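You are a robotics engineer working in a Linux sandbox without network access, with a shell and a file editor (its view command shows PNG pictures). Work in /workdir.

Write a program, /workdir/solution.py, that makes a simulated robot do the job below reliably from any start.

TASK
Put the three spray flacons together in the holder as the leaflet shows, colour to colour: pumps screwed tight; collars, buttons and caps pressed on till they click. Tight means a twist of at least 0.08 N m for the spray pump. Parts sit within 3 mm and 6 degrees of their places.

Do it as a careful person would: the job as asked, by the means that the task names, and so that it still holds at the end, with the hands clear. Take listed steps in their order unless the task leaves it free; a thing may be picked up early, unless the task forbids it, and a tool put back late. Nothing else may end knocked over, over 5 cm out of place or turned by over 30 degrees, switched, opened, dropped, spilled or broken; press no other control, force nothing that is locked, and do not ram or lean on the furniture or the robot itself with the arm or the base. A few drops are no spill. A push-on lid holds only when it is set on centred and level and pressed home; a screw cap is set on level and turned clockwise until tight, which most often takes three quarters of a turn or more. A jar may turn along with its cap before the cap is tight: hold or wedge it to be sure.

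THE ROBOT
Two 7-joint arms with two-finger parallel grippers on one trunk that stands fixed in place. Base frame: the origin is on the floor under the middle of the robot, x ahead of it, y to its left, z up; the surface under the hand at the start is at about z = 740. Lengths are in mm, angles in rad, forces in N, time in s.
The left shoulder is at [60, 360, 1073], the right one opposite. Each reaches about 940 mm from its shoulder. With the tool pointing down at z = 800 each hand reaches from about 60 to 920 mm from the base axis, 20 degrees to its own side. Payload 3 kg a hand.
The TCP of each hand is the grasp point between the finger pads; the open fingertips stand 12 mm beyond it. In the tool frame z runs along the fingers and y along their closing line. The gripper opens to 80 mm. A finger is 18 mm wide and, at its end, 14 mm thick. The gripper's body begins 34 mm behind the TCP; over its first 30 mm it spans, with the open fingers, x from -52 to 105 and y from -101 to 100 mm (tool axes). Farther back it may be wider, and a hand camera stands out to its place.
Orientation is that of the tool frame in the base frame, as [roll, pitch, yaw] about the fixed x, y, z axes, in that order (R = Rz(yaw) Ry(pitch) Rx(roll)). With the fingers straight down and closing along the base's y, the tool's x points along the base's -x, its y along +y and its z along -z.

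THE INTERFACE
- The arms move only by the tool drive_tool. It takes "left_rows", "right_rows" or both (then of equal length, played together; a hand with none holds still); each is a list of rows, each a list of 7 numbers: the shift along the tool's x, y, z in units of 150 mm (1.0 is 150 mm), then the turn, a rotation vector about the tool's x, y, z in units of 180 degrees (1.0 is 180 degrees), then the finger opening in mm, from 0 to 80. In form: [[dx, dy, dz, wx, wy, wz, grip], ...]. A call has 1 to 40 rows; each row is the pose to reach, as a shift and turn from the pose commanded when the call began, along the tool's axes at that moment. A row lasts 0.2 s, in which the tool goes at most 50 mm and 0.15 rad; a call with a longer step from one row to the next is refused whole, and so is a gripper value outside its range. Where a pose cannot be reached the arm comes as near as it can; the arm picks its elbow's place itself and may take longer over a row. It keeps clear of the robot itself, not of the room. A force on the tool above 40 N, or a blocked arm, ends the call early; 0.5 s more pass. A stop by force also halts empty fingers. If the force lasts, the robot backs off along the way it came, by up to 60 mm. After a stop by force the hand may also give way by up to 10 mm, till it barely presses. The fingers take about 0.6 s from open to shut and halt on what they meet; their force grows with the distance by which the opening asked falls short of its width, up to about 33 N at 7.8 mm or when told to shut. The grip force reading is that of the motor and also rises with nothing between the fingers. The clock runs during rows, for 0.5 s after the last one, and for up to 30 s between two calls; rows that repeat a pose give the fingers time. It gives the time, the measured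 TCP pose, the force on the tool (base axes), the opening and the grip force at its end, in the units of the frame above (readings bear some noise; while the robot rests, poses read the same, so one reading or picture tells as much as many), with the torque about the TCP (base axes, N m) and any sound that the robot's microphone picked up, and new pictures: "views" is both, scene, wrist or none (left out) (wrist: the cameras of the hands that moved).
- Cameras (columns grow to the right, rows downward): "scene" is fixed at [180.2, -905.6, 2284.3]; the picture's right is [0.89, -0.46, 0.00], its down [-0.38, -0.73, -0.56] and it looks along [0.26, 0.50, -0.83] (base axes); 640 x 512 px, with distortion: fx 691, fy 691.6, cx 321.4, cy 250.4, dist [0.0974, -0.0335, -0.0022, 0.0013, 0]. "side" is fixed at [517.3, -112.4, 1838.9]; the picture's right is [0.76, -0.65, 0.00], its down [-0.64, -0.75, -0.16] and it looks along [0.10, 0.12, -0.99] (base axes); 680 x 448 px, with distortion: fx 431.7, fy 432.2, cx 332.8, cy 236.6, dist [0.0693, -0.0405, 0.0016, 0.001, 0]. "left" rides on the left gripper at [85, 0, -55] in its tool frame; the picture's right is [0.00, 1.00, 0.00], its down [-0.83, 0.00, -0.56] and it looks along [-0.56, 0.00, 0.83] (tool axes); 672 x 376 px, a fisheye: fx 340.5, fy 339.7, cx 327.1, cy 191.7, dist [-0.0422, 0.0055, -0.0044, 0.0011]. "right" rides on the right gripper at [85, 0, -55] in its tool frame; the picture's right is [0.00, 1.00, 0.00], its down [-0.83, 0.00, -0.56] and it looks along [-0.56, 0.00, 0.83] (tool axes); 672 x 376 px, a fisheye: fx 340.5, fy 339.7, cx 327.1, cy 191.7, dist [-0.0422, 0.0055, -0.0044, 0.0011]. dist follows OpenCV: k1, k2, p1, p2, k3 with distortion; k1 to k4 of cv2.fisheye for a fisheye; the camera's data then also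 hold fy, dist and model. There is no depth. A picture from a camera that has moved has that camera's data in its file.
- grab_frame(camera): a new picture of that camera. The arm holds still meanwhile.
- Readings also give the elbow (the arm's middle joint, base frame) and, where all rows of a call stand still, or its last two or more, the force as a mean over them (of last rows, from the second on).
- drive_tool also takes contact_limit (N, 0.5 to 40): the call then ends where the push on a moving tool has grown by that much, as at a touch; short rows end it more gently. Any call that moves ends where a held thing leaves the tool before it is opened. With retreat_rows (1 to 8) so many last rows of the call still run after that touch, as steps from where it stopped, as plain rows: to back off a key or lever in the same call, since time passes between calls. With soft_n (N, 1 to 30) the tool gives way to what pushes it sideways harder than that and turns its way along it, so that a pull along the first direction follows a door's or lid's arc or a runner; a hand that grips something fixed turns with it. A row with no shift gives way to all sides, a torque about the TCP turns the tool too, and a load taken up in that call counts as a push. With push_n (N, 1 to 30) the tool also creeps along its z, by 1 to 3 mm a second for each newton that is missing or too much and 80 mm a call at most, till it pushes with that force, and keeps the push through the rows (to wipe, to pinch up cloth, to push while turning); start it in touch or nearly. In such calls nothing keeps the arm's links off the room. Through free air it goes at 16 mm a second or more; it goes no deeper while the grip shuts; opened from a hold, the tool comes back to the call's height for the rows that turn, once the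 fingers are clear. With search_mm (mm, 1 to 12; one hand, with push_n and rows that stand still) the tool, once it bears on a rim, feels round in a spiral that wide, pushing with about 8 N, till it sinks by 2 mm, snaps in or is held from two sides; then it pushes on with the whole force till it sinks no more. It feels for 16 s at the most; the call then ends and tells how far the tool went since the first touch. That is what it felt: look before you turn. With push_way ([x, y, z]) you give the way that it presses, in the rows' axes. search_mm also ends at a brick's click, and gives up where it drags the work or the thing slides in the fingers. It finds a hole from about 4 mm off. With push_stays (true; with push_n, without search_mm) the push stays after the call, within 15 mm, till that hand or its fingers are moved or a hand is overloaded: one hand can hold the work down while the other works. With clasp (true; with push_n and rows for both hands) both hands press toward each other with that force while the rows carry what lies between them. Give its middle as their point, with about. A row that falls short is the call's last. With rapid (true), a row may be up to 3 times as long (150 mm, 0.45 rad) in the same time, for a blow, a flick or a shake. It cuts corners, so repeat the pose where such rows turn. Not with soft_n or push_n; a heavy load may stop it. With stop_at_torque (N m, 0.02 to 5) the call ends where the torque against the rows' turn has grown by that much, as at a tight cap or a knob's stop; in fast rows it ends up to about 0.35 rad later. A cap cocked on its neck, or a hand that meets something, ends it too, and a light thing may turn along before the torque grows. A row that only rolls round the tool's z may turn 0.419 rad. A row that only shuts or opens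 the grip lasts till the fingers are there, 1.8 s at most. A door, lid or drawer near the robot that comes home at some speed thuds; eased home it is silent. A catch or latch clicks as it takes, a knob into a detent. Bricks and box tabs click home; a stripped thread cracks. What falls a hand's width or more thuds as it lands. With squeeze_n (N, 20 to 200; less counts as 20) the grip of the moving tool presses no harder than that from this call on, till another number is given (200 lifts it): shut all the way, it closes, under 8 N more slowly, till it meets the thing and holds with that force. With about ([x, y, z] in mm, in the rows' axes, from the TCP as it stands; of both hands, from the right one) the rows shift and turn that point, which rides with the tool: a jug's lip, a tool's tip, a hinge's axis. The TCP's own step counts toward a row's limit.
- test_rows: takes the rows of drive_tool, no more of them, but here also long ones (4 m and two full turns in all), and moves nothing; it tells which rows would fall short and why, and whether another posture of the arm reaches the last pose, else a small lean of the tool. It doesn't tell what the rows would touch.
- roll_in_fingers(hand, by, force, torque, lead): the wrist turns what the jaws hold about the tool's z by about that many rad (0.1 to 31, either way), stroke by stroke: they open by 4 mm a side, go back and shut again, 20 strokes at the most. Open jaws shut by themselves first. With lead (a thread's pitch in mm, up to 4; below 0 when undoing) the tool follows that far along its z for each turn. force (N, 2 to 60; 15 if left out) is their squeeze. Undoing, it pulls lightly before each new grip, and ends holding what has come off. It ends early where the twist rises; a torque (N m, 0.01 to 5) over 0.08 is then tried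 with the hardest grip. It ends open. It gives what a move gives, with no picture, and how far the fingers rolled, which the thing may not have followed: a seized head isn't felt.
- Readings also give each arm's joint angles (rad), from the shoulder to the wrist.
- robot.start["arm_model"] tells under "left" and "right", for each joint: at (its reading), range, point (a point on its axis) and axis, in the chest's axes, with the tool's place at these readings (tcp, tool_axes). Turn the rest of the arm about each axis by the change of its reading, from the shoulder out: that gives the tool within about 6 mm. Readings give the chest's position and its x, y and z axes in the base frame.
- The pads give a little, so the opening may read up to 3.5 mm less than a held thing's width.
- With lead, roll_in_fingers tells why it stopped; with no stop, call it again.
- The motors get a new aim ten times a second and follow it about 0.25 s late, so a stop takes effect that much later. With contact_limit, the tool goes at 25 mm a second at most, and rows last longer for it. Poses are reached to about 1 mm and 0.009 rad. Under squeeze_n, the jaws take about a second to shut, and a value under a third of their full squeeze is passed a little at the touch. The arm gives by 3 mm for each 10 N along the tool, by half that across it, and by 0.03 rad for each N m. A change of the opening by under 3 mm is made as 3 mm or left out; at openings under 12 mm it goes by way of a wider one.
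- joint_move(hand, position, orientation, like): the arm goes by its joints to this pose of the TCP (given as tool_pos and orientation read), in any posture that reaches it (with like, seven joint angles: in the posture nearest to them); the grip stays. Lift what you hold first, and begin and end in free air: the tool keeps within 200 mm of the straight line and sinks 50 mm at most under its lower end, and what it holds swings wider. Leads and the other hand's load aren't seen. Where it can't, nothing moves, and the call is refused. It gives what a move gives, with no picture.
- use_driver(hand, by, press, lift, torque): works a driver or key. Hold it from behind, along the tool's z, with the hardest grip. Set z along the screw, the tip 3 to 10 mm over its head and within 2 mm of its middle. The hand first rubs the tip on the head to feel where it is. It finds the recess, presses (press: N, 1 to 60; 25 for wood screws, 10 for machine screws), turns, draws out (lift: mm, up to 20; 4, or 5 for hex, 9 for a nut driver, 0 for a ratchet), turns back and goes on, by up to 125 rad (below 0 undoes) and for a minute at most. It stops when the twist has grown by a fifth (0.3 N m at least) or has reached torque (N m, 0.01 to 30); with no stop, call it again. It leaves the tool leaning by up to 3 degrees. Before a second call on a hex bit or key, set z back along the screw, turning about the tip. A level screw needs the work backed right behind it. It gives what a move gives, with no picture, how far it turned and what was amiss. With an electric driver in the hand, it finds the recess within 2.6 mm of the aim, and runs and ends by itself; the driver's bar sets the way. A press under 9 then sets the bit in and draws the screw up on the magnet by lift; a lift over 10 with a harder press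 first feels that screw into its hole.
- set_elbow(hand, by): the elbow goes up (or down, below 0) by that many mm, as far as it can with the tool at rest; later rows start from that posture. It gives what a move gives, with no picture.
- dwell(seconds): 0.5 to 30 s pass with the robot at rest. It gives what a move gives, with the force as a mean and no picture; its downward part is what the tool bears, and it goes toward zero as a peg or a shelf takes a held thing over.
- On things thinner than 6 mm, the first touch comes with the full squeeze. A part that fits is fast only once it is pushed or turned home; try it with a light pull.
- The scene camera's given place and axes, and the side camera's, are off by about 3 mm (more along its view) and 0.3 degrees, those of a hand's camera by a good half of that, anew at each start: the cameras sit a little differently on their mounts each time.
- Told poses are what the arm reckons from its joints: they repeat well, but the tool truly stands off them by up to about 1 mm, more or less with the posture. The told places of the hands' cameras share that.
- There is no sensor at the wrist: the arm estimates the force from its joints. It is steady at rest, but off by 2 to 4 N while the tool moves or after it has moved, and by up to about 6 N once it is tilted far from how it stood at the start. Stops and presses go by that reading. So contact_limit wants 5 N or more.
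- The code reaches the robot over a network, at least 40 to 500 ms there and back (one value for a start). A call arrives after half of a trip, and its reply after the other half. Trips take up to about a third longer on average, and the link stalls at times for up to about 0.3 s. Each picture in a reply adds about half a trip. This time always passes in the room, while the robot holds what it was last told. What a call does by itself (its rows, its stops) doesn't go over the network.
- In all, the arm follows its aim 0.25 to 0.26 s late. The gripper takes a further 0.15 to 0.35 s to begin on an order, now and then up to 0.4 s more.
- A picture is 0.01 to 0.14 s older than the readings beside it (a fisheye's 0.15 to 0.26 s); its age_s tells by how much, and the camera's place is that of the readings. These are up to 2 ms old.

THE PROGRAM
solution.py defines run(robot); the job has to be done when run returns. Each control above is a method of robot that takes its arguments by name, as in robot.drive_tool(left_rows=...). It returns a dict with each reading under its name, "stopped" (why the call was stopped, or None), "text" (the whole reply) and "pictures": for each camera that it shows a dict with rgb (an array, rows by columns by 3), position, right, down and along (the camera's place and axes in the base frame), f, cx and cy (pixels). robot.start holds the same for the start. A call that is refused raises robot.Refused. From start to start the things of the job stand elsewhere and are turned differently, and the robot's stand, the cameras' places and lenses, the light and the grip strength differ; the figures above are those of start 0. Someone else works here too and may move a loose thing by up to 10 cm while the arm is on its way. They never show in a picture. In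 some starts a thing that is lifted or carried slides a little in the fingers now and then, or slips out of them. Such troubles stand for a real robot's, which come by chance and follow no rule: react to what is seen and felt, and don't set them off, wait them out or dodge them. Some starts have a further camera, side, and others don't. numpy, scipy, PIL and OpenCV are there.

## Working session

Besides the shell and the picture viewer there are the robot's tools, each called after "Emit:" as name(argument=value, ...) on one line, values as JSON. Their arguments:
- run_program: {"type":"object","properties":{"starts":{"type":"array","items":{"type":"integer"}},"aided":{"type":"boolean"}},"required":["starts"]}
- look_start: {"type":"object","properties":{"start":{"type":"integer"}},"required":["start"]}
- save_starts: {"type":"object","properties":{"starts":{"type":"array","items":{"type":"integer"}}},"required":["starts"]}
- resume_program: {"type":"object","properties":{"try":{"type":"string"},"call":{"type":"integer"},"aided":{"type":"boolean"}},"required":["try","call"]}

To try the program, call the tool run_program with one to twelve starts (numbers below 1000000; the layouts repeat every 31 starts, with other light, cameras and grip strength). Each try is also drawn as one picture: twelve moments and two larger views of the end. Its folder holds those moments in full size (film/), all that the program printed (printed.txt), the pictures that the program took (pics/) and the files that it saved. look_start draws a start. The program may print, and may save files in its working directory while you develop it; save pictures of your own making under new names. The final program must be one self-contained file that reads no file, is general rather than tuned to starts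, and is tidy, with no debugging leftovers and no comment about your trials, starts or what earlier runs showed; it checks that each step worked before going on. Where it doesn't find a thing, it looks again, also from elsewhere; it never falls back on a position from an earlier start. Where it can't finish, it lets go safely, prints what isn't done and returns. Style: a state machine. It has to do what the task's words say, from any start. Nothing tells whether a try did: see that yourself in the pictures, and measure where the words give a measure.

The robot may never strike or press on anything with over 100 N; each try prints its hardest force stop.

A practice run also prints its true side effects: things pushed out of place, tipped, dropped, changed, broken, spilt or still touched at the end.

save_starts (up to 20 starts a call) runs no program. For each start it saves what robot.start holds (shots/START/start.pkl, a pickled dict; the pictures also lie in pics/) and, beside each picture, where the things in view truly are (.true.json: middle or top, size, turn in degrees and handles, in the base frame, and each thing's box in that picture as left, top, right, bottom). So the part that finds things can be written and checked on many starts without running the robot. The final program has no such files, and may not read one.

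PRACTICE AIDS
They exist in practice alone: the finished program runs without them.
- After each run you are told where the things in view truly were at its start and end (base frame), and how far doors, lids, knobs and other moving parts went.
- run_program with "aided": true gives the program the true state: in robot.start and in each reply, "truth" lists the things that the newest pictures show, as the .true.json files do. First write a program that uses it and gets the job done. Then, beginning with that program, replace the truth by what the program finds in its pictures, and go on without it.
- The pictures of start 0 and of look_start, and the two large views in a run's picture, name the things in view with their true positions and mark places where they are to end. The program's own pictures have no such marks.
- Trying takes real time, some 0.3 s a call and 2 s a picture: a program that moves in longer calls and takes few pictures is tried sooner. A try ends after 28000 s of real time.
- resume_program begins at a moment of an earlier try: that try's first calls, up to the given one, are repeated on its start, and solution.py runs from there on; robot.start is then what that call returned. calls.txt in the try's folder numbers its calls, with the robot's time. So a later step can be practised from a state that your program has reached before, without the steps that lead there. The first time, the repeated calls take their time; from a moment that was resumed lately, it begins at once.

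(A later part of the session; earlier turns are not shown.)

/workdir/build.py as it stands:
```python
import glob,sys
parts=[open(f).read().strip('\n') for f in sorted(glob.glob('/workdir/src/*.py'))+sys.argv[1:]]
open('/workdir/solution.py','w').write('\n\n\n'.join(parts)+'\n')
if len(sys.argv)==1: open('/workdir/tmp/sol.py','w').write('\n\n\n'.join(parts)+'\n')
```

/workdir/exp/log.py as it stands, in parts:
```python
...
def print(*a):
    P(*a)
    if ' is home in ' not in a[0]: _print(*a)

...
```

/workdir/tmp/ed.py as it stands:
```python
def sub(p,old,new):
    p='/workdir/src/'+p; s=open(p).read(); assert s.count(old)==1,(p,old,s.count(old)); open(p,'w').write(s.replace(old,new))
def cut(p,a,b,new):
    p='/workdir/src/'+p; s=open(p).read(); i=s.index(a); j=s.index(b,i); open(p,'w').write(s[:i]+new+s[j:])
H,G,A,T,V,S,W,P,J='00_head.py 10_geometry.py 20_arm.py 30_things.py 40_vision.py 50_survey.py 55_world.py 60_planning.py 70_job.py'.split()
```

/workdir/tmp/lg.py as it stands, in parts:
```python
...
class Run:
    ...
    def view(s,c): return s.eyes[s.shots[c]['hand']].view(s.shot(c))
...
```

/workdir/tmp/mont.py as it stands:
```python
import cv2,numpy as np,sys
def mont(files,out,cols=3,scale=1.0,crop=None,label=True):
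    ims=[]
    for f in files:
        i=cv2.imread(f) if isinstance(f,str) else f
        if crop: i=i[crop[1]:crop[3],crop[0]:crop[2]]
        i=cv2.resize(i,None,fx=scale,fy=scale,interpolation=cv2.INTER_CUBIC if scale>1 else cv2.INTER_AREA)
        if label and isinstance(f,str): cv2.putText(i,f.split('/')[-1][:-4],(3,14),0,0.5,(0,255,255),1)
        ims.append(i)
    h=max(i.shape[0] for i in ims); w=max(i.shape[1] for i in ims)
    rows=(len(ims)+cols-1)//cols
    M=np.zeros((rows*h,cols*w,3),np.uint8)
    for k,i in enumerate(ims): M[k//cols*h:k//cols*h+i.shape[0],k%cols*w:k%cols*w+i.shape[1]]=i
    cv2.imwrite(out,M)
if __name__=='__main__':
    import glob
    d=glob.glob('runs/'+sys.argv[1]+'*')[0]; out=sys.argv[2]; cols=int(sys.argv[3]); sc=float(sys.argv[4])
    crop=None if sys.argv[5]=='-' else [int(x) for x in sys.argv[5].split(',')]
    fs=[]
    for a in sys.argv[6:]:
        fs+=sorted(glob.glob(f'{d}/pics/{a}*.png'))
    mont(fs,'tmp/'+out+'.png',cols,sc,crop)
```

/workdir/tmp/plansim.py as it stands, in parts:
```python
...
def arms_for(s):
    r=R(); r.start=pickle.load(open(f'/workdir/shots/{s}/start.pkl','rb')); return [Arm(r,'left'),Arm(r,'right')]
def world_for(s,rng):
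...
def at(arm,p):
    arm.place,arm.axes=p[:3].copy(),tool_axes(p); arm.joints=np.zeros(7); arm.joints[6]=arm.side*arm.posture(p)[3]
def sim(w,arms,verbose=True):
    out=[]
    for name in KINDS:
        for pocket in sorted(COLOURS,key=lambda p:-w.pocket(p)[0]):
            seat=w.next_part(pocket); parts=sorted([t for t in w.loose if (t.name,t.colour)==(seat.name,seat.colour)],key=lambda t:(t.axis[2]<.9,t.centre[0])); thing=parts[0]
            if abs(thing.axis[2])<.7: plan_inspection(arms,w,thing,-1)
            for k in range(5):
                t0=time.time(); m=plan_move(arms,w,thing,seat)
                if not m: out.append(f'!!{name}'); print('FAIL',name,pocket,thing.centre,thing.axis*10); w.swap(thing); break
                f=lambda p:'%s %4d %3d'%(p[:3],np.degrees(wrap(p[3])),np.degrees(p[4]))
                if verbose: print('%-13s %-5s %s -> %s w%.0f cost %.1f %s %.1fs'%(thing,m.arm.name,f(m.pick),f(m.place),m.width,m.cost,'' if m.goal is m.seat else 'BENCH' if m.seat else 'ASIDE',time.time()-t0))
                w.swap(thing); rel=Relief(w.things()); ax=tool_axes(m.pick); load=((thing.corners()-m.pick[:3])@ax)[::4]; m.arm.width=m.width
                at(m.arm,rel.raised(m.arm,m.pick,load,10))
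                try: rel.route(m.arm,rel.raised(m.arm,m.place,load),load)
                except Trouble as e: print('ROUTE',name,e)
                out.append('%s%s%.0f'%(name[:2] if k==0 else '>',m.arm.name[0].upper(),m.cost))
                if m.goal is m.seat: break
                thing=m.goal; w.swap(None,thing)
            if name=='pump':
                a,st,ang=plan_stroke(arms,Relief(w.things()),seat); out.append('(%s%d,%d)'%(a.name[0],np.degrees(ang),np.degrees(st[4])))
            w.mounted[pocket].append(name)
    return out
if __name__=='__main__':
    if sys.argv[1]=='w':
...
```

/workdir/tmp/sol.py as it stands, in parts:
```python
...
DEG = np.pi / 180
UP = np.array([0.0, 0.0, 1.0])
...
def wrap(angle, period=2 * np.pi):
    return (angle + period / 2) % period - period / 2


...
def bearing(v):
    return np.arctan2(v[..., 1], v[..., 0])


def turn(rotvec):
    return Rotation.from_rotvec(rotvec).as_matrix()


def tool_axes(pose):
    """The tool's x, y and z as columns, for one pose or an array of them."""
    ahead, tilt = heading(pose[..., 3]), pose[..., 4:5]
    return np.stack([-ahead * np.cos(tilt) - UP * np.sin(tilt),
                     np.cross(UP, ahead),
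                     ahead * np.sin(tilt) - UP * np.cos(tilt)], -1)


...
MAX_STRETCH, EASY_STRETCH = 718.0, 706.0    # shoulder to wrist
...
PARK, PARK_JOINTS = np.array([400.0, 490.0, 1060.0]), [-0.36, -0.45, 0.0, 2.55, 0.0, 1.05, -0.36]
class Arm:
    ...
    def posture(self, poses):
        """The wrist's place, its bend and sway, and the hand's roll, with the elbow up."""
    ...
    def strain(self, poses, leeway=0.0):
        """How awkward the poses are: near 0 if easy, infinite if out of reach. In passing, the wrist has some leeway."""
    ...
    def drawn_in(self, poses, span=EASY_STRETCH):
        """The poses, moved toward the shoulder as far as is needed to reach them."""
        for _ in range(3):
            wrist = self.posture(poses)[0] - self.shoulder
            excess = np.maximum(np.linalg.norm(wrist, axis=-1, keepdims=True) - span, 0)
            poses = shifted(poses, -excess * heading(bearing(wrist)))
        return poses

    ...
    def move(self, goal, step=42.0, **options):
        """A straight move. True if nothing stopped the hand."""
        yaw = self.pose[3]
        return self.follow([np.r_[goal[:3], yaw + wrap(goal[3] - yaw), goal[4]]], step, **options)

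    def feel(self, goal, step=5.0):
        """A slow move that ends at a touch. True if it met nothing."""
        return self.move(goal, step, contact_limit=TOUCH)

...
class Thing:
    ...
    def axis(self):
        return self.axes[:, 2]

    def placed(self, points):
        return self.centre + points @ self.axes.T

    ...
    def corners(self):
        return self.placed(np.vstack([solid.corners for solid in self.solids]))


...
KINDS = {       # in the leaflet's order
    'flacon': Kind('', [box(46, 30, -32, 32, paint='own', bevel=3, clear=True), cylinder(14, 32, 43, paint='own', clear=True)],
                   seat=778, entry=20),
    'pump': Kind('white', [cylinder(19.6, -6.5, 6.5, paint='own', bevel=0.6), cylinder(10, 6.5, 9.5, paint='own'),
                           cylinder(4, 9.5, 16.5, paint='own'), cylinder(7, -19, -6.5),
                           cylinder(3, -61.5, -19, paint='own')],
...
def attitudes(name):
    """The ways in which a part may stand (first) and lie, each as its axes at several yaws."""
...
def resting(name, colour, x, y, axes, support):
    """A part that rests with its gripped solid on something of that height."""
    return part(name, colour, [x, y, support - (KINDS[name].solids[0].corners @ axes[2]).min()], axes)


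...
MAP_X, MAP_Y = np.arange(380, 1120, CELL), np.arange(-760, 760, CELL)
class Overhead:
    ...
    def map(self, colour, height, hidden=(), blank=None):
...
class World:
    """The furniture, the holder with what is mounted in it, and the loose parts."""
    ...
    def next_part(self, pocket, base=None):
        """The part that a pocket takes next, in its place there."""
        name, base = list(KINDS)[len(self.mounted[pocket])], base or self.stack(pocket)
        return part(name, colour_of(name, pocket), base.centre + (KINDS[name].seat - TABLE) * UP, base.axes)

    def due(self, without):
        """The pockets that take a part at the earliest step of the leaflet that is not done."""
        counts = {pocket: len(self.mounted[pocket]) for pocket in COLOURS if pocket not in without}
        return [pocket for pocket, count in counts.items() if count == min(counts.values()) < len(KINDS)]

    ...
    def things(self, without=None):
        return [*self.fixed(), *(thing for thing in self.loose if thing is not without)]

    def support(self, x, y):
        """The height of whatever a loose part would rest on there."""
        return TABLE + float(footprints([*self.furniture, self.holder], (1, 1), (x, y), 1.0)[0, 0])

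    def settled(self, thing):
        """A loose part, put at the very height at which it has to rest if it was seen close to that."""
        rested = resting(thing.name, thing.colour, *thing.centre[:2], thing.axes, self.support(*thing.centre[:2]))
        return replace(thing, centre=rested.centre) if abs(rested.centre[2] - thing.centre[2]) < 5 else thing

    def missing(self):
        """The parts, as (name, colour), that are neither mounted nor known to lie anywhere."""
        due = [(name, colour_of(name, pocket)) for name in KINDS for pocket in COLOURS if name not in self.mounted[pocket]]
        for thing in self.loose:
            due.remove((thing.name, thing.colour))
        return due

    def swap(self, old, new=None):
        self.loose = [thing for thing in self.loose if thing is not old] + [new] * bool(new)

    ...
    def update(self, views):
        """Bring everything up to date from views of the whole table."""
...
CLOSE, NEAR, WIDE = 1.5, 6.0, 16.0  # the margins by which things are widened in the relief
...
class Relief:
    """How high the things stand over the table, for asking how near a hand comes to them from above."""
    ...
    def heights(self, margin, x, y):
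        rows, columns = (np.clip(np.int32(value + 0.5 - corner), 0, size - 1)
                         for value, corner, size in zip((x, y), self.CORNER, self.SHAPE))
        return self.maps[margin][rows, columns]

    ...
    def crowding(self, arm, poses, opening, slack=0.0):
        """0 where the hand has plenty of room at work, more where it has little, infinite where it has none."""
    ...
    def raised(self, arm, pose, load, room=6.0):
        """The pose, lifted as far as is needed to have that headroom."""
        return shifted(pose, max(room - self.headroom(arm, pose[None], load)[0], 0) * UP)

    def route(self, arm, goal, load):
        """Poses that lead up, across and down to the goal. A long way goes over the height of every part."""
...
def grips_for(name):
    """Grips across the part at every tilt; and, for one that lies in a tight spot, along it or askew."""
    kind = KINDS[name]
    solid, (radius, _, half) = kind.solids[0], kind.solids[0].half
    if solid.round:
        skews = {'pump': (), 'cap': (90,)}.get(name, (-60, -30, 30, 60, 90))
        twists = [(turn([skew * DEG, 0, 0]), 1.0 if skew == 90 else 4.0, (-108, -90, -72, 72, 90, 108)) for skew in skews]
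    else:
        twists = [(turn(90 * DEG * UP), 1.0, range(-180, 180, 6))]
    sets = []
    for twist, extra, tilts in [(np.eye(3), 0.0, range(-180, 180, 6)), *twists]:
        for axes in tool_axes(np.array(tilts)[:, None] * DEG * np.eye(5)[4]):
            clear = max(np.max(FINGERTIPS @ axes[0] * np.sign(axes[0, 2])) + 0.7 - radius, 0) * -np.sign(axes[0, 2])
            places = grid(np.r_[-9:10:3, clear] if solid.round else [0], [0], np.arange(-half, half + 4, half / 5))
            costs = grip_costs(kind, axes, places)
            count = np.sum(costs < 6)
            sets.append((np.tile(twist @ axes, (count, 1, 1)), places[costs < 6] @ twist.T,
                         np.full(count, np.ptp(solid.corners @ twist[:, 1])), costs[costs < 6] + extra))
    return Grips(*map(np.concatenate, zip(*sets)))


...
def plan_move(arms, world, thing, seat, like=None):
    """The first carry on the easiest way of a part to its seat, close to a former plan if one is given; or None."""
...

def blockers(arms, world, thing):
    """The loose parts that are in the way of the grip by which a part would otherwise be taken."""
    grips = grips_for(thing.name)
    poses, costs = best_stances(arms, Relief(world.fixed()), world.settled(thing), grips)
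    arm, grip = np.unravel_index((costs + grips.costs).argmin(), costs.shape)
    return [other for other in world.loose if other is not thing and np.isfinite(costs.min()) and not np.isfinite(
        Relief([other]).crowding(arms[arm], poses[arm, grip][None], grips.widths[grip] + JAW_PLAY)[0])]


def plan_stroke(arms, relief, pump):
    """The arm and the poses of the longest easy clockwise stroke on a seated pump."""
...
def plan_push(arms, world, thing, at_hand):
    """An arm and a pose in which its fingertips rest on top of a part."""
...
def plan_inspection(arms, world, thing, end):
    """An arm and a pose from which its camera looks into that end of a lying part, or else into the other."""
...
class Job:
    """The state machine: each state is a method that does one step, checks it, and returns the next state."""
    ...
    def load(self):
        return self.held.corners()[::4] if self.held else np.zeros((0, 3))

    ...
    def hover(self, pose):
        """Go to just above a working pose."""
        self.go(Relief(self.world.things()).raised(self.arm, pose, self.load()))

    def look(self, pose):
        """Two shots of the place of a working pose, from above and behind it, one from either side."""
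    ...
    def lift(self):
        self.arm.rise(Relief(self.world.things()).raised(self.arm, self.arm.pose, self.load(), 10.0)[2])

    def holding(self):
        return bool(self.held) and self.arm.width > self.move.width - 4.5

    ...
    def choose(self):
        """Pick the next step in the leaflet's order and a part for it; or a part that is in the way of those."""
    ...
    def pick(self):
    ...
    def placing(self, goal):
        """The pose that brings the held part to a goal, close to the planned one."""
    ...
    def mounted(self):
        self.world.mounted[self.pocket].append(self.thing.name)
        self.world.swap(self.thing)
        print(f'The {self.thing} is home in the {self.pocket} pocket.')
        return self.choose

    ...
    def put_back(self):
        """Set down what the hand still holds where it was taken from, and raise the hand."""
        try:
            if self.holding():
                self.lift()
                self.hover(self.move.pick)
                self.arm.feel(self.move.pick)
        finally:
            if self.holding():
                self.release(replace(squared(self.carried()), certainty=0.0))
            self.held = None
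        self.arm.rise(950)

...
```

```bash
cd /workdir/tmp && cat > q9.py <<'EOF'
from lg import *
arms,w,t,seat=pickle.load(open('cases.pkl','rb'))[0]
arm=arms[1]; s=w.settled(t); rel=Relief(w.things(t)); print(s.centre,np.degrees(bearing(s.axis)),[(f.name,f.centre) for f in w.furniture])
for yaw in list(range(-30,50,10))+list(range(160,230,10)):
    row=[]
    for tilt in range(20,56,5):
        tl=tilt if yaw<100 else -tilt; best=None
        for d in (0,3,6,9,12,15,18):
            p=np.r_[s.centre,yaw*DEG,tl*DEG]; p[:3]-=d*tool_axes(p)[:,2]
            wr,b,sw,ro=arm.posture(p); span=np.linalg.norm(wr-arm.shoulder)
            ok=np.isfinite(arm.strain(p)); fr=np.isfinite(rel.crowding(arm,p[None],47)[0])
            if ok and fr: best='OK%2d'%d; break
        row.append('%s(%3.0f b%.2f r%4.0f %s)'%(best or '----',span,b,np.degrees(ro),'F' if fr else 'x'))
    print('%4d'%yaw,*row)
st=pickle.load(open('/workdir/shots/12/start.pkl','rb')); print(np.degrees(st['arm_model']['right']['range']))
EOF
python q9.py
```

```text
[ 950.17 -342.02  755.27] 112.2011608517289 [('leaflet', array([997.5,  60. , 740. ])), ('tray', array([ 752.38, -327.8 ,  740.  ])), ('tray', array([772.83, 324.01, 740.  ])), ('rack', array([845. , 347.5, 740. ]))]
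 -30 ----(753 b0.90 r -40 F) ----(742 b0.82 r -44 F) ----(733 b0.75 r -48 F) ----(726 b0.67 r -53 x) ----(720 b0.61 r -59 x) ----(719 b0.55 r -66 x) ----(720 b0.53 r -72 x) ----(721 b0.51 r -81 x)
 -20 ----(748 b0.86 r -28 F) ----(736 b0.77 r -30 F) ----(727 b0.67 r -34 F) ----(719 b0.56 r -39 x) ----(716 b0.43 r -48 x) ----(718 b0.39 r -51 x) ----(725 b0.38 r -53 x) ----(728 b0.35 r -64 x)
 -10 ----(744 b0.84 r -15 F) ----(733 b0.73 r -16 F) ----(723 b0.62 r -19 F) ----(715 b0.42 r -24 x) ----(712 b0.29 r -29 x) ----(720 b0.34 r -21 x) ----(741 b0.30 r -22 x) ----(748 b0.26 r -34 x)
   0 ----(743 b0.83 r  -2 F) ----(731 b0.72 r  -2 F) ----(721 b0.60 r  -2 F) ----(713 b0.37 r  -3 x) ----(708 b0.21 r  -3 x) ----(707 b0.09 r   9 x) ----(779 b0.35 r   2 x) ----(765 b0.25 r  -3 x)
  10 ----(744 b0.83 r  12 F) ----(732 b0.72 r  13 F) ----(722 b0.62 r  15 F) ----(715 b0.40 r  19 x) ----(711 b0.26 r  24 x) ----(720 b0.32 r  14 x) ----(747 b0.30 r  14 x) ----(754 b0.25 r  26 x)
  20 ----(747 b0.86 r  25 F) ----(735 b0.76 r  27 F) ----(725 b0.66 r  31 F) ----(718 b0.52 r  36 x) ----(715 b0.39 r  44 x) ----(719 b0.38 r  44 x) ----(727 b0.36 r  47 x) ----(732 b0.32 r  58 x)
  30 ----(751 b0.89 r  37 F) ----(740 b0.81 r  41 F) ----(731 b0.73 r  45 F) ----(724 b0.65 r  50 x) ----(719 b0.58 r  55 x) ----(719 b0.50 r  65 x) ----(720 b0.49 r  68 x) ----(721 b0.47 r  78 x)
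  40 ----(758 b0.94 r  49 F) ----(748 b0.88 r  53 F) ----(740 b0.81 r  57 F) ----(733 b0.76 r  63 x) ----(728 b0.71 r  69 x) ----(724 b0.68 r  75 x) ----(721 b0.65 r  82 x) ----(721 b0.65 r  89 x)
 160 ----(748 b0.86 r 152 F) ----(736 b0.77 r 150 F) ----(727 b0.67 r 146 F) ----(719 b0.56 r 141 F) OK15(718 b0.44 r 133 F) ----(718 b0.39 r 129 F) ----(725 b0.38 r 127 x) ----(728 b0.35 r 116 x)
 170 ----(744 b0.84 r 165 F) ----(733 b0.73 r 164 F) ----(723 b0.62 r 161 F) OK15(717 b0.45 r 157 F) OK 9(718 b0.35 r 153 F) ----(720 b0.34 r 159 F) ----(741 b0.30 r 158 x) ----(748 b0.26 r 146 x)
 180 ----(743 b0.83 r 178 F) ----(731 b0.72 r 178 F) ----(721 b0.60 r 178 F) OK12(718 b0.42 r 178 F) OK 6(718 b0.30 r 177 F) ----(707 b0.09 r 189 F) ----(779 b0.35 r 182 F) ----(765 b0.25 r 177 x)
 190 ----(744 b0.83 r 192 F) ----(732 b0.72 r 193 F) ----(722 b0.62 r 195 F) OK15(717 b0.43 r 199 F) ----(711 b0.26 r 204 F) ----(720 b0.32 r 194 F) ----(747 b0.30 r 194 x) ----(754 b0.25 r 206 x)
 200 ----(747 b0.86 r 205 F) ----(735 b0.76 r 207 F) ----(725 b0.66 r 211 F) ----(718 b0.52 r 216 F) ----(715 b0.39 r 224 F) ----(719 b0.38 r 224 F) ----(727 b0.36 r-133 x) ----(732 b0.32 r-122 x)
 210 ----(751 b0.89 r 217 F) ----(740 b0.81 r 221 F) ----(731 b0.73 r 225 F) ----(724 b0.65 r-130 F) ----(719 b0.58 r-125 F) ----(719 b0.50 r-115 F) ----(720 b0.49 r-112 x) ----(721 b0.47 r-102 x)
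 220 ----(758 b0.94 r-131 F) ----(748 b0.88 r-127 F) ----(740 b0.81 r-123 F) ----(733 b0.76 r-117 F) ----(728 b0.71 r-111 F) ----(724 b0.68 r-105 F) ----(721 b0.65 r -98 x) ----(721 b0.65 r -91 x)
[[-164.  164.]
 [ -99.   99.]
 [-164.  164.]
 [   6.  174.]
 [-164.  164.]
 [ -33.  179.]
 [-209.  119.]]
```

```bash
cd /workdir/tmp && cat > e3.py <<'EOF'
from ed import *
sub(P,"""'cap': (90,)}.get(name, (-60, -30, 30, 60, 90))
        twists = [(turn([skew * DEG, 0, 0]), 1.0 if skew == 90 else 4.0, (-108, -90, -72, 72, 90, 108)) for skew in skews]""",
"""'cap': (-72, -18, 18, 72, 90)}.get(name, (-60, -30, 30, 60, 90))
        tilts = np.add.outer((-90, 90), (-39, -21, 0, 21, 39)).ravel()
        twists = [(turn([skew * DEG, 0, 0]), 1.0 if skew == 90 else 4.0, tilts) for skew in skews]""")
sub(J,"self.arm.width > self.move.width - 4.5","self.arm.width > min(self.held.solids[0].size) - 4.5")
sub(J,"""            if self.holding():
                self.lift()
                self.hover(self.move.pick)
                self.arm.feel(self.move.pick)
""","""            if self.holding():
                self.lift()
            if self.holding():
                self.hover(self.move.pick)
                self.arm.feel(self.move.pick)
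""")
EOF
python e3.py && cd .. && python build.py && cd tmp && cat > q10.py <<'EOF'
from lg import *
import time
f=lambda p:'%s %4d %3d'%(p[:3],np.degrees(wrap(p[3])),np.degrees(p[4]))
for arms,w,t,seat in pickle.load(open('cases.pkl','rb')):
    t.solids=KINDS[t.name].solids; print(t,t.centre,t.axis,len(grips_for(t.name).costs))
    for k in range(6):
        t0=time.time(); m=plan_move(arms,w,t,seat); orig=t
        if not m:
            b=blockers(arms,w,t); print('  blockers',[str(x) for x in b])
            if not b: break
            m=plan_move(arms,w,b[0],None); t=b[0]
            if not m: print('  none'); break
        print('  %-13s %-5s %s -> %s w%.0f cost %.1f %s %.1fs'%(t,m.arm.name,f(m.pick),f(m.place),m.width,m.cost,'' if m.goal is m.seat else 'BENCH',time.time()-t0),m.goal.centre,m.goal.axis, 'grip',(m.thing.centre-m.pick[:3])@tool_axes(m.pick))
        if m.goal is m.seat: break
        w.swap(t,m.goal); t=m.goal if m.seat else orig
EOF
python q10.py
```

```text
green cap [ 950.17 -342.02  753.8 ] [-0.38  0.93 -0.01] 6310
  green cap     right [ 934.01 -343.37  755.79] -175 -35 -> [611.47  72.74 767.16]  -47  -6 w45 cost 18.3 BENCH 3.6s [602.5  82.5 755.1] [-0.5  -0.87  0.  ] grip [12.04  0.   11.05]
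  green cap     left  [594.9   69.34 758.1 ] -120 -47 -> [719.38 -54.61 844.55]  -23  42 w30 cost 4.1  1.5s [722.14 -55.8  829.35] [0. 0. 1.] grip [ 7.94  0.   13.3 ]
gold collar [ 910.26 -160.87  746.24] [0. 0. 1.] 9100
  blockers ['green cap']
  green cap     right [ 823.06 -159.81  759.72]   12  11 -> [605.  125.  757.6]  159  12 w30 cost 0.3 BENCH 2.5s [605.  125.  755.1] [-0.94  0.34  0.  ] grip [0. 0. 0.]
  gold collar   right [ 907.27 -161.    756.1 ] -177 -35 -> [831.08  99.07 827.66] -156 -36 w24 cost 9.2  1.3s [833.84 100.25 818.06] [0. 0. 1.] grip [-3.22 -0.    9.53]
gold collar [ 700.08 -187.29  754.37] [-0. -0. -1.] 9100
  gold collar   right [ 700.08 -187.29  762.37]  145  29 -> [599.89 235.   760.61] -180 -42 w24 cost 13.6 BENCH 3.0s [607.5 235.  751.9] [1. 0. 0.] grip [4.   0.   6.93]
  gold collar   left  [617.1 235.  755.7]    0 -35 -> [833.31 104.01 827.66]  -81  54 w24 cost 4.6  0.7s [833.84 100.25 818.06] [0. 0. 1.] grip [5.53 0.   8.72]
black button [ 914.25 -139.34  746.73] [0. 0. 1.] 9342
  black button  right [ 911.25 -139.37  756.18] -179 -36 -> [743.74 122.86 845.39]  171 -36 w13 cost 5.7  1.6s [746.71 122.43 835.94] [0. 0. 1.] grip [-3.13  0.    9.41]
black button [ 530.89 -237.76  746.43] [0.97 0.22 0.02] 9342
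  black button  right [ 535.98 -236.6   755.87]   12 -40 -> [743.04 113.84 841.34]   66  48 w13 cost 7.6  3.0s [746.71 122.43 835.94] [0. 0. 1.] grip [-2.24  0.   10.55]
gold collar [ 724.55 -107.46  747.49] [-0. -0. -1.] 9100
  gold collar   right [ 724.81 -110.45  755.49]  -84 -42 -> [ 558.34 -135.79  763.46]  119  29 w24 cost 15.0 BENCH 3.8s [ 555.  -130.   751.9] [-0.5   0.87  0.  ] grip [-3.12  0.    7.95]
  gold collar   right [ 551.   -123.07  755.64]  119 -41 -> [680.84 -53.   825.51]   91  48 w24 cost 5.0  1.4s [680.75 -49.26 817.51] [0. 0. 1.] grip [ 3.44 -0.    8.13]
```

```bash
cd /workdir/tmp && cat > jobsim.py <<'EOF'
# planning only: python jobsim.py [-r] S...   (-r: scatter the small parts at random)
from plansim import *
import plansim
def scatter(w,rng):
    for t in list(w.loose):
        if t.name in('flacon','pump') and rng.random()<.8: continue
        for _ in range(200):
            x,y=t.centre[:2]+rng.uniform(-90,90,2)
            ways=attitudes(t.name); k=rng.integers(len(ways)) if t.name!='pump' else 1
            ax=turn(rng.uniform(0,7)*UP)@ways[k][0]
            if k==0 and KINDS[t.name].mouth and rng.random()<.3: ax=ax*[1,-1,-1]
            n=resting(t.name,t.colour,x,y,ax,w.support(x,y)); r=Relief(w.things(t)); c=n.corners()
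            pts=np.vstack([c,n.placed(np.linspace(-1,1,9)[:,None]*UP*n.solids[0].half[2]),(c+n.centre)/2])
            h=r.heights(CLOSE,pts[:,0],pts[:,1])
            if np.ptp(h)<.1 and h.max()<750 and w.table[np.abs(MAP_X-x).argmin(),np.abs(MAP_Y-y).argmin()] and min(np.linalg.norm(n.centre-[60,s*360,1073]) for s in(1,-1))<915: break
        else: continue
        w.swap(t,n)
def sim(w,arms,verbose):
    j=Job.__new__(Job); j.arms,j.world,j.tries,j.abandoned,j.held=arms,w,Counter(),set(),None; out=[]
    f=lambda p:'%s %4d %3d'%(p[:3],np.degrees(wrap(p[3])),np.degrees(p[4]))
    while True:
        t0=time.time()
        try: st=j.choose().__name__
        except Trouble as e:
            left=[(str(t),t.centre,t.axis*10) for t in w.loose if t.name==w.next_part(w.due(set())[0]).name]
            out.append('!!!%s'%left); break
        if st=='finish': break
        if st=='choose': out.append('!!abandon'); continue
        if st=='inspect':
            try: plan_inspection(arms,w,j.thing,-1)
            except Trouble as e: out.append('!!inspect')
            j.thing.certainty=1; continue
        m=j.move; thing=j.thing; name=thing.name; arm=m.arm
        if verbose: print('%-13s %-5s %s -> %s w%.0f cost %.1f %s %.1fs'%(thing,m.arm.name,f(m.pick),f(m.place),m.width,m.cost,'' if m.goal is m.seat else 'BENCH',time.time()-t0))
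        j.arm=arm; at(arm,np.array([*(PARK*[1,arm.side,1]),0,0])); arm.width=80; j.held=None
        def go(goal):
            Relief(w.things()).route(arm,goal,j.load()); at(arm,goal)
        j.go=go; arm.shot=lambda *a:None
        try:
            j.look(m.pick); arm.width=m.width+9; j.hover(m.pick)
        except Trouble as e: out.append('!!route1')
        w.swap(thing); ax=tool_axes(m.pick); j.held=replace(thing,centre=(thing.centre-m.pick[:3])@ax,axes=ax.T@thing.axes); arm.width=m.width
        at(arm,arm.drawn_in(Relief(w.things()).raised(arm,m.pick,j.load(),10),MAX_STRETCH-.1))
        try:
            if m.goal is m.seat: j.look(m.place); j.placing(m.goal)
            j.hover(m.place)
        except Trouble as e: out.append('!!route2 %s'%e)
        j.held=None
        out.append('%s%s%.0f%s'%(name[:2],m.arm.name[0].upper(),m.cost,'' if m.goal is m.seat else '>' if m.seat else '~'))
        if m.goal is not m.seat: w.swap(None,replace(m.goal,certainty=1)); continue
        try:
            if name=='pump':
                a,s,ang=plan_stroke(arms,Relief(w.things()),m.seat); out.append('(%s%d,%d)'%(a.name[0],np.degrees(ang),np.degrees(s[4])))
            else: plan_push(arms,w,m.seat,arm)
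        except Trouble as e: out.append('!!%s'%e)
        w.mounted[j.pocket].append(name)
    return out
if __name__=='__main__':
    a=[x for x in sys.argv[1:] if x!='-r']
    for s in map(int,a):
        t=time.time(); rng=np.random.default_rng(s); w=world_for(s%31,rng)
        if '-r' in sys.argv: scatter(w,rng)
        print(s,*sim(w,arms_for(s%31),len(a)==1),'%.0fs'%(time.time()-t),flush=True)
EOF
export OMP_NUM_THREADS=1 OPENBLAS_NUM_THREADS=1; (timeout 560 python jobsim.py $(seq 0 2 30) > p1.txt 2>&1 & timeout 560 python jobsim.py $(seq 1 2 29) > p2.txt 2>&1; wait); cat p1.txt p2.txt | sort -n
```

```text
0 flL2 flL0 flL0 puL2 (l59,29) puL0 (l180,0) puL0 (r180,0) coR2 coR1 coR1 buR5 buR0 buR1 caR5 caR9> caL3 caR5 27s
1 flL0 flL0 flL0 puL0 (l180,-12) puL0 (l180,-12) puL0 (l180,0) coR4> coL0 coR1 coR1 buL0 buR1 buR2 caR7> caL3 caR8> caR3 caR3 36s
2 flL2 flL0 flL0 puL1 (r90,18) puL0 (l180,0) puL0 (l180,0) coR1 coR1 coR1 buR1 buR0 buR1 caR3 caR8> caL4 caR10> caL3 32s
3 flL2 flL1 flL0 puL1 (r180,0) puL0 (l135,12) puL0 (l180,0) coR1 coR1 coR5 buR0 buR1 buR16> buL6 caR7> caR3 caR6 caR4 36s
4 flL1 flL2 flL5 puL0 (l135,12) puL0 (r135,18) puL1 (r180,0) coR2 coR1 coR1 buR1 buR0 buR4 caR8> caL3 caR9> caL4 caR7> caR3 36s
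5 flL0 flL0 flL0 puL0 (l180,0) puL0 (l180,-12) puL0 (l180,0) coL0 coL0 coR0 buL0 buR2 buR1 caL3 caR8> caR4 caR9> caR3 33s
6 flL1 flL0 flL0 puL1 (r180,0) puL0 (r180,0) puL0 (l180,0) coR1 coR1 coR1 buR0 buR1 buR16> buL6 caR5 caL5 caR6 34s
7 flL3 flL0 flL4 puL1 (r180,0) puL0 (r180,0) puL0 (l180,0) coR0 coR0 coR0 buR0 buR1 buR0 caR7> caR3 caR9> caR0 caR4 34s
8 flL0 flL0 flL0 puL0 (l180,0) puL0 (l180,-6) puL0 (l180,0) coR2 coR0 coR0 buR2 buR0 buR1 caR5 caR9> caR3 caR5 30s
9 flL0 flL0 flL0 puL0 (l180,0) puL0 (l180,0) puL0 (l180,0) coL0 coR1 coR1 buL0 buR0 buL0 caL9> caR3 caL4 caR7 34s
10 flL1 flL0 flL0 puL0 (l135,12) puL0 (l180,0) puL0 (r180,0) coL1 coR1 coR0 buL0 buR0 buR0 caR7> caL3 caR5 caR3 29s
11 flL0 flL0 flL0 puL0 (l180,0) puL0 (l180,0) puL0 (l180,0) coR3 coR1 coR1 buR2 buR0 buR0 caR8> caL3 caR9> caL3 caR4 33s
12 flL0 flL2 flL2 puL0 (l180,0) puL0 (r180,0) puL0 (r180,0) coR1 coR1 coR1 buR0 buR0 buR1 caR7> caL3 caR22> caR8> caR3 caR3 40s
13 flL1 flL0 flL0 puL0 (r180,0) puL0 (l180,0) puL0 (l180,0) coR1 coR0 coR1 buR0 buR0 buR2 caR6 caR8> caL4 caR9> caL3 37s
14 flR1 flL0 flL2 puL2 (r90,24) puL0 (r180,0) puL0 (r180,0) coR2 coR1 coR0 buR1 buR0 buR1 caR7> caR3 caR9> caR3 caR3 35s
15 flL2 flL0 flL0 puL1 (l90,24) puL0 (l180,0) puL0 (l180,0) coL1 coR1 coR2 buR3 buR1 buR0 caR9> caL3 caR8> caR3 caL5 32s
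16 flL1 flL0 flL0 puL0 (l90,18) puL0 (l180,-5) puL0 (l180,0) coR4 coR1 coR0 buL0 buR1 buR0 caR9> caL4 caL4 caR4 29s
17 flL3 flL0 flL3 puL1 (r90,18) puL0 (r180,0) puL0 (r180,0) coR1 coR0 coR0 buR0 buR0 buR1 caR3 caR3 caR6 27s
18 flL0 flL0 flL1 puL0 (l180,0) puL0 (r180,0) puL0 (l180,0) coR1 coR1 coR0 buR0 buR0 buR1 caR4 caR3 caR4 28s
19 flL0 flL0 flL0 puL0 (l180,0) puL0 (l180,0) puL0 (l180,0) coL1 coL1 coR0 buL0 buR2 buR1 caR7> caL3 caR8> caL3 caR4 33s
20 flL1 flL0 flL1 puL0 (l180,0) puL0 (r135,0) puL0 (r180,0) coR1 coR1 coR1 buR1 buR1 buR2 caR8> caL3 caR8> caR4 caR3 37s
21 flL2 flL1 flL0 puL0 (l90,18) puL0 (l135,0) puL0 (r180,0) coL2 coR1 caR1~ coR5 buR5 buR1 buR1 caR9> caL4 caL5 caR3 30s
22 flL3 flL0 flL0 puL2 (l59,29) puL0 (l135,18) puL0 (l180,0) coR6 coR3 coR2 buL5 buL0 buL1 caR8 caR5 caR8 28s
23 flL2 flL0 flL0 puL1 (l90,24) puL0 (l180,0) puL0 (l180,0) coL2 coL1 coR1 buR2 buR1 buR0 caR9> caR4 caR7> caL3 caR6 36s
24 flL0 flL0 flL0 puL0 (l180,0) puL0 (l180,0) puL0 (l180,0) coL1 coR1 coR2 buL2 buR1 buR0 caR8> caL4 caR8> caR4 caL3 36s
25 flL0 flL0 flL0 puL0 (r180,0) puL0 (r180,0) puL0 (r180,0) coR0 coR1 coR2 buR0 buR0 buR11> buR0 caR3 caR7> caL3 caR5 36s
26 flL1 flL0 flL0 puL1 (r90,18) puL0 (r180,0) puL0 (r180,0) coR1 coR0 coR1 buR1 buR0 buR2 caR8> caL4 caR4 caR8> caR3 33s
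27 flL3 flL1 flL0 puL1 (r135,24) puL0 (l90,12) puL0 (l180,0) coR1 coL0 coR3 buR0 buR1 buR8 caR9> caR3 caR5 caR4 27s
28 flL1 flL0 flL0 puL0 (l90,17) puL0 (l180,0) puL0 (l180,0) coR3 coR2 coR2 buL0 buR1 buR8 caR16> caR4 caR7> caL3 caR8> caL3 34s
29 flL1 flL0 flL0 puL0 (r180,0) puL0 (l180,0) puL0 (l180,0) coR1 coR1 coR1 buR0 buL0 buL7 caR4 caR10> caL4 caR9> caL3 32s
30 flL1 flL0 flL0 puL0 (l90,18) puL0 (l180,0) puL0 (r180,0) coR5> coL1 coR1 coR0 buL4 buR1 buR0 caR9> caL4 caR6 caR3 18s
```

```bash
cd /workdir/tmp && cat > sv.py <<'EOF'
# replay the first survey of runs and compare with the truth of the saved start
import sys,time,json
from lg import *
for name in sys.argv[1:]:
    r=Run(name); cs=[c for c in sorted(r.shots) if r.shots[c]['state']=='survey'][:8]; views=[r.view(c) for c in cs]
    s=int(r.dir.split('start')[-1]); th={}
    for f in glob.glob(f'/workdir/shots/{s%31}/pics/*.true.json'):
        for t in json.load(open(f))['things']: th[(t['name'],tuple(t['centre']))]=t
    w=World(); t0=time.time()
    try: w.update(views)
    except Trouble as e: print(name,e); continue
    out=[]
    for t in w.loose:
        m=t.placed(np.array([0,0,{'flacon':5.5,'pump':-22.5}.get(t.name,0)]))
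        x=min([x for x in th.values() if x['name'].split()[-1]==t.name],key=lambda x:np.linalg.norm(m-x['centre']))
        e=np.linalg.norm(m-x['centre']); bad=e>5 or (x['tilt']>45)!=(abs(t.axis[2])<.7) or t.axis[2]<-.7
        out.append('%s%s %.0f/%.2f'%('!!'*bool(bad),t.name[:2],e,t.score))
    print(name,'%.0fs'%(time.time()-t0),'missing',w.missing(),'holder %.2f'%w.holder.score,[f.name for f in w.furniture],*out,flush=True)
EOF
export OMP_NUM_THREADS=1 OPENBLAS_NUM_THREADS=1; (python sv.py 020_start22 020_start12 020_start14 020_start21 020_start28 020_start3 019_start0 > p1.txt 2>&1 & python ev.py 020_start12 020_start14 020_start21 020_start28 020_start3 > p2.txt 2>&1; wait); cat p1.txt p2.txt
```

```text
020_start22 9s missing [] holder 0.66 ['leaflet', 'tray', 'tray', 'rack'] fl 2/0.79 fl 1/0.79 fl 1/0.90 pu 1/0.59 pu 0/0.69 pu 1/0.56 co 1/0.83 co 0/0.89 co 1/0.94 bu 1/0.93 bu 1/0.84 bu 1/0.91 ca 1/0.85 ca 2/0.89 ca 1/0.88
020_start12 12s missing [] holder 0.75 ['leaflet', 'tray', 'tray', 'rack'] fl 1/0.86 fl 2/0.83 fl 1/0.83 pu 1/0.67 pu 2/0.65 pu 3/0.46 co 2/0.86 co 2/0.88 co 1/0.71 bu 2/0.96 bu 3/0.88 bu 2/0.92 ca 2/0.82 ca 3/0.77 ca 1/0.76
020_start14 9s missing [] holder 0.71 ['leaflet', 'tray', 'tray', 'rack'] fl 1/0.87 fl 1/0.89 fl 1/0.82 pu 1/0.67 pu 1/0.61 pu 2/0.61 co 2/0.88 co 2/0.90 co 2/0.75 bu 2/0.97 bu 2/0.93 bu 2/0.88 ca 1/0.76 ca 2/0.76 ca 2/0.80
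020_start21 10s missing [] holder 0.66 ['leaflet', 'tray', 'tray', 'rack'] fl 2/0.84 fl 2/0.79 fl 2/0.77 pu 1/0.57 pu 2/0.58 pu 2/0.54 co 2/0.88 co 2/0.89 co 2/0.91 bu 3/0.95 bu 3/0.92 !!bu 58/0.57 ca 2/0.80 ca 3/0.83 ca 1/0.90
020_start28 8s missing [] holder 0.68 ['leaflet', 'tray', 'tray', 'rack'] fl 1/0.88 fl 2/0.76 fl 1/0.79 pu 2/0.61 pu 1/0.61 pu 2/0.61 co 1/0.90 co 1/0.90 co 1/0.71 bu 2/0.86 bu 1/0.96 bu 1/0.96 ca 1/0.88 ca 1/0.63 ca 2/0.83
020_start3 9s missing [] holder 0.60 ['leaflet', 'tray', 'tray', 'rack'] fl 1/0.84 fl 1/0.84 fl 2/0.84 pu 1/0.71 pu 2/0.60 pu 1/0.52 co 2/0.85 co 2/0.84 co 2/0.83 bu 2/0.91 bu 2/0.94 bu 1/0.93 ca 2/0.71 ca 2/0.77 ca 1/0.68
019_start0 12s missing [] holder 0.68 ['leaflet', 'tray', 'tray', 'rack'] fl 1/0.83 fl 2/0.79 fl 2/0.85 pu 3/0.76 pu 2/0.70 pu 2/0.61 co 3/0.87 co 3/0.83 co 4/0.81 bu 4/0.84 bu 3/0.92 bu 4/0.79 ca 3/0.85 ca 4/0.66 ca 3/0.72
020_start12 451 red cap tilt -60 ahead/side/up [ 1.47  0.08 -2.22] shift [-1.15  0.09  0.26] sc 0.72 base 0.85
020_start14 30 red flacon tilt -24 ahead/side/up [0.48 1.39 0.81] shift [-0.91  0.    0.71] sc 0.68 base 0.87
020_start14 81 blue flacon tilt 0 ahead/side/up [ 1.45 -0.23 -0.92] shift [-2.24 -0.02  2.1 ] sc 0.83 base 0.71
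020_start14 490 black button tilt 18 ahead/side/up [-1.47  1.19 20.67] shift [-0.19 -0.04 -0.58] sc 0.90 base 0.10
020_start14 531 black button tilt 18 ahead/side/up [-2.05  1.41 20.54] shift [-0.14  0.01 -0.42] sc 0.91 base 0.11
020_start14 571 black button tilt 18 ahead/side/up [-1.78  1.4  20.8 ] shift [-0.18 -0.06 -0.49] sc 0.91 base 0.10
020_start21 106 green flacon tilt -12 ahead/side/up [ 1.65 -0.12 -0.56] shift [-3.32  0.09  7.87] sc 0.68 base 0.93
020_start21 559 gold collar tilt 0 ahead/side/up [ 1.51 -0.04 -0.21] shift [ 0.25 -0.01 -0.38] sc 0.98 base 0.74
020_start28 273 gold collar tilt 18 ahead/side/up [-1.07  1.28  0.41] shift [-0.24 -0.03 -0.74] sc 0.67 base 0.70
020_start3 211 the white pump does not lie in the fingers as it should [0.0, 0.0]
020_start3 342 gold collar tilt -30 ahead/side/up [1.51 0.68 0.36] shift [-0.52  0.04 -1.26] sc 0.66 base 0.91
020_start3 387 black button tilt -12 ahead/side/up [1.54 1.15 0.03] shift [ 0.25  0.01 -0.26] sc 0.98 base 0.68
020_start3 437 black button tilt 43 ahead/side/up [2.73 0.21 1.61] shift [-0.01  0.04 -0.04] sc 0.98 base 0.76
020_start3 447 black button tilt 43 ahead/side/up [3.86 0.02 1.42] shift [-0.01  0.03  0.01] sc 0.98 base 0.73
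020_start3 589 blue cap tilt -60 ahead/side/up [ 1.71  0.74 -1.7 ] shift [-1.05  0.09  0.68] sc 0.74 base 0.71
020_start3 635 blue cap tilt -60 ahead/side/up [ 1.52  0.97 -1.63] shift [-0.71  0.04  0.15] sc 0.73 base 0.72
('aim', 'button', True) 12 mean [0.56 0.43 0.76 0.97 0.73] sd [1.4  0.45 0.66] min sc [0.93 0.64]
('aim', 'cap', True) 8 mean [ 0.83  0.36 -0.5   0.76  0.75] sd [0.66 0.36 1.07] min sc [0.69 0.6 ]
('aim', 'collar', True) 12 mean [0.24 0.33 0.47 0.87 0.78] sd [0.75 0.48 0.33] min sc [0.66 0.69]
('aim', 'flacon', True) 15 mean [0.51 0.15 0.23 0.71 0.85] sd [0.62 0.54 0.6 ] min sc [0.55 0.69]
('aim', 'pump', True) 14 mean [ 0.22  0.23 -0.41  0.52  0.82] sd [0.54 0.32 0.53] min sc [0.36 0.76]
('approach', 'button', np.False_) 3 mean [ 0.25  0.65 -0.24  0.87] sd [0.19 0.25 0.65] min sc [0.72]
('approach', 'button', np.True_) 15 mean [ 0.46  0.   -0.72  0.91] sd [0.57 0.42 0.57] min sc [0.62]
('approach', 'cap', np.False_) 10 mean [ 0.41  0.21 -0.35  0.74] sd [0.33 0.57 0.72] min sc [0.61]
('approach', 'collar', np.True_) 17 mean [ 0.5   0.03 -0.45  0.78] sd [0.45 0.57 0.54] min sc [0.58]
('approach', 'flacon', np.True_) 16 mean [ 0.26 -0.33  0.13  0.76] sd [0.5  0.57 0.82] min sc [0.52]
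('approach', 'pump', np.True_) 15 mean [ 0.15 -0.29 -0.39  0.73] sd [0.44 0.4  0.47] min sc [0.55]
('check', 'collar', np.True_) 2 mean [-0.17 -0.14 -0.15  0.81] sd [0.39 0.09 0.07] min sc [0.78]
('check', 'flacon', np.True_) 48 mean [0.27 0.17 0.51 0.69] sd [0.5  0.52 0.72] min sc [0.6]
```

```bash
cd /workdir && awk -F'[][ ]' '$2>=392 && $2<=475' runs/020_start3/log.txt | cut -c1-210
```

```text
[393 892]     r 6 contac=7.0 -> [772.7  12.6 852.8] F [-1.6 -0.6 -1.1] Mz -0.09 w 12.0  
[394 894]     r 7 contac=7.0 -> [772.6  12.6 846.8] F [-0.8 -1.   0.2] Mz -0.08 w 12.0  
[395 896]     r 3 push_n=7.0 -> [772.7  12.5 844.5] F [-2.  -3.   4.7] Mz -0.08 w 12.0  HEARD snap
[396 899]     r 10 push_n=13 soft_n=3 -> [772.7  12.9 844.4] F [-3.1 -3.1 13. ] Mz -0.05 w 12.0  
[398 902] The black button is home in the green pocket.
[398 902] INSPECT blue black button j3 0.4
[402 910]   seen black button [ 697.1 -472.5  746.6] ax[-0.57 -0.82  0.  ] sc0.63 ce0.23 moved [0.8 1.4 0.9]  ERR[ 0.1  0.5 -0.4] tilt90
[402 910]   plan right (691.8 -480.2 753.9 | 55 -6) -> (604.1 23.2 756.1 | 100 -6) w13 cost 15.0 BENCH 2.8s
[402 910] APPROACH blue black button j3 0.3
[406 919]   seen black button [ 697.5 -472.4  745.8] ax[-0.55 -0.83  0.01] sc0.71 ce0.37 moved [ 0.4  0.1 -0.8]  ERR[ 0.5  0.6 -1.2] tilt90
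[406 919]   plan right (692.3 -480.2 752.3 | 56 -1) -> (604.1 23.2 755.2 | 100 -0) w13 cost 13.9 BENCH 2.9s
[406 919] PICK blue black button j3 -0.1
[409 928]     r 8 contac=7.0 -> [ 692.6 -480.   752.5] F [-0.9 -0.8 -1.3] Mz -0.03 w 21.6  
[410 930]     r 1 squeez=200.0 -> [ 692.6 -480.   752.6] F [-0.8 -0.8 -1.3] Mz -0.03 w 12.0  
[412 933] SET_DOWN blue black button j3 -0.1
[414 940]     r 8 contac=7.0 -> [603.9  22.8 753. ] F [-0.7 -0.6 -1.4] Mz -0.05 w 12.0  
[416 944]   plan left (603.3 26.5 755.6 | -80 -42) -> (767.0 97.1 840.2 | -102 48) w13 cost 6.1  3.3s
[416 944] APPROACH blue black button j3 0.2
[422 960]   seen black button [603.   32.  746.2] ax[ 0.19 -0.98  0.  ] sc0.95 ce0.37 moved [ 0.7  0.2 -0.1]  ERR[0.  1.  0.2] tilt90
[422 960]   plan left (604.0 26.7 755.6 | -79 -42) -> (767.0 97.1 840.2 | -102 48) w13 cost 6.1  2.7s
[422 960] PICK blue black button j3 0.4
[425 970]     l 8 contac=7.0 -> [604.2  26.2 755.6] F [-2.  -0.2  2.2] Mz -0.26 w 21.9  
[426 972]     l 1 squeez=200.0 -> [604.3  26.3 755.6] F [-2.  -0.1  2. ] Mz -0.29 w 12.0  
[427 973] AIM blue black button j3 0.4
[431 981]   holder [773.2  12.9 739.4] 93.1 sc0.49 moved [-1.  -0.4  0.6]  ERR[-0.8  0.9 -0.6] tilt0
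[431 981]   in hand black button [-5.4 -0.  13. ] ax[-0.68  0.   -0.73] sc0.99 ce0.37 shift [-3.5 -0.   2.2] turn [ 0. -5. -0.]
[431 981]   placing (766.8 100.2 841.3 | -102 43) goal [764.1  87.6 835.5] base-pocket [-0.1  0.1]
[431 981] MOUNT blue black button j3 1.0
[433 986]     l 6 contac=7.0 -> [766.4  99.9 849.5] F [-0.8  2.6 -1.9] Mz 0.42 w 12.0  
[434 988]     l 7 contac=7.0 -> [767.2 100.7 847.9] F [-0.4  2.  -2. ] Mz 0.5 w 12.0 STOP  the force on the tool changed by as much as was asked; the commanded  
[435 989]     l 3 push_n=7.0 -> [767.4 100.6 847.7] F [-1.3  3.4  7.6] Mz 0.47 w 12.0  
[436 1006]     l 10 push_n=13 search=3 -> [765.8  99.5 847.9] F [-0.4  3.   4.5] Mz 0.43 w 12.0  
[437 1007] AIM blue black button j3 0.9
[441 1011]   holder [773.2  12.7 739.6] 93.1 sc0.50 moved [ 0.  -0.3  0.2]  ERR[-0.8  0.7 -0.4] tilt0
[441 1011]   in hand black button [-5.4  0.  13. ] ax[-0.69  0.   -0.73] sc0.98 ce0.37 shift [ 0.   0.  -0.1] turn [ 0.   0.3 -0. ]
[441 1011]   placing (766.5 99.6 841.2 | -102 43) goal [763.9  87.  835.5] base-pocket [-0.3 -0.3]
[441 1011] MOUNT blue black button j3 0.9
[443 1016]     l 6 contac=7.0 -> [767.2  99.1 848.7] F [-1.5  1.6 -1.9] Mz 0.65 w 12.0  
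[444 1018]     l 7 contac=7.0 -> [767.3  99.5 848. ] F [-1.5  1.6 -1.7] Mz 0.48 w 12.0 STOP  the force on the tool changed by as much as was asked; the commanded  
[445 1020]     l 3 push_n=7.0 -> [768.   99.5 847.6] F [-3.5  1.8  8.5] Mz 0.45 w 12.0  
[446 1036]     l 10 push_n=13 search=3 -> [766.8 100.8 847.7] F [-1.  -0.5  5.6] Mz 0.52 w 12.0  
[447 1038] AIM blue black button j3 0.9
[451 1042]   holder [773.6  13.4 739.8] 93.2 sc0.50 moved [0.4 0.7 0.2]  ERR[-0.4  1.4 -0.2] tilt0
[451 1042]   in hand black button [-5.4  0.  13. ] ax[-0.69  0.   -0.73] sc0.98 ce0.37 shift [-0.  0.  0.] turn [ 0.  -0.1 -0. ]
[451 1042]   placing (766.9 100.7 841.4 | -102 43) goal [764.4  88.1 835.7] base-pocket [-0.   0.1]
[451 1042] MOUNT blue black button j3 0.9
[453 1046]     l 6 contac=7.0 -> [767.  100.7 849.7] F [-1.3  2.6 -1.7] Mz 0.6 w 12.0  
[454 1049]     l 7 contac=7.0 -> [767.5 100.1 847.9] F [-1.   3.1 -1.7] Mz 0.46 w 12.0 STOP  the force on the tool changed by as much as was asked; the commanded  
[455 1050]     l 3 push_n=7.0 -> [767.9 100.5 847.7] F [-2.4  2.5  7.2] Mz 0.55 w 12.0  
[456 1067]     l 10 push_n=13 search=3 -> [767.3 102.1 848. ] F [-2.  -0.8  4.3] Mz 0.57 w 12.0  
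[457 1068] TROUBLE mount 457: the black button does not go on to its seat.
[457 1068] RECOVER blue black button j3 0.9
[460 1076]     l 6 contac=7.0 -> [604.3  26.7 758.7] F [-3.2 -1.6  2.3] Mz -0.3 w 11.4 STOP  the force on the tool changed by as much as was asked; the commanded  
[463 1082] SURVEY blue black button j3 0.3
```

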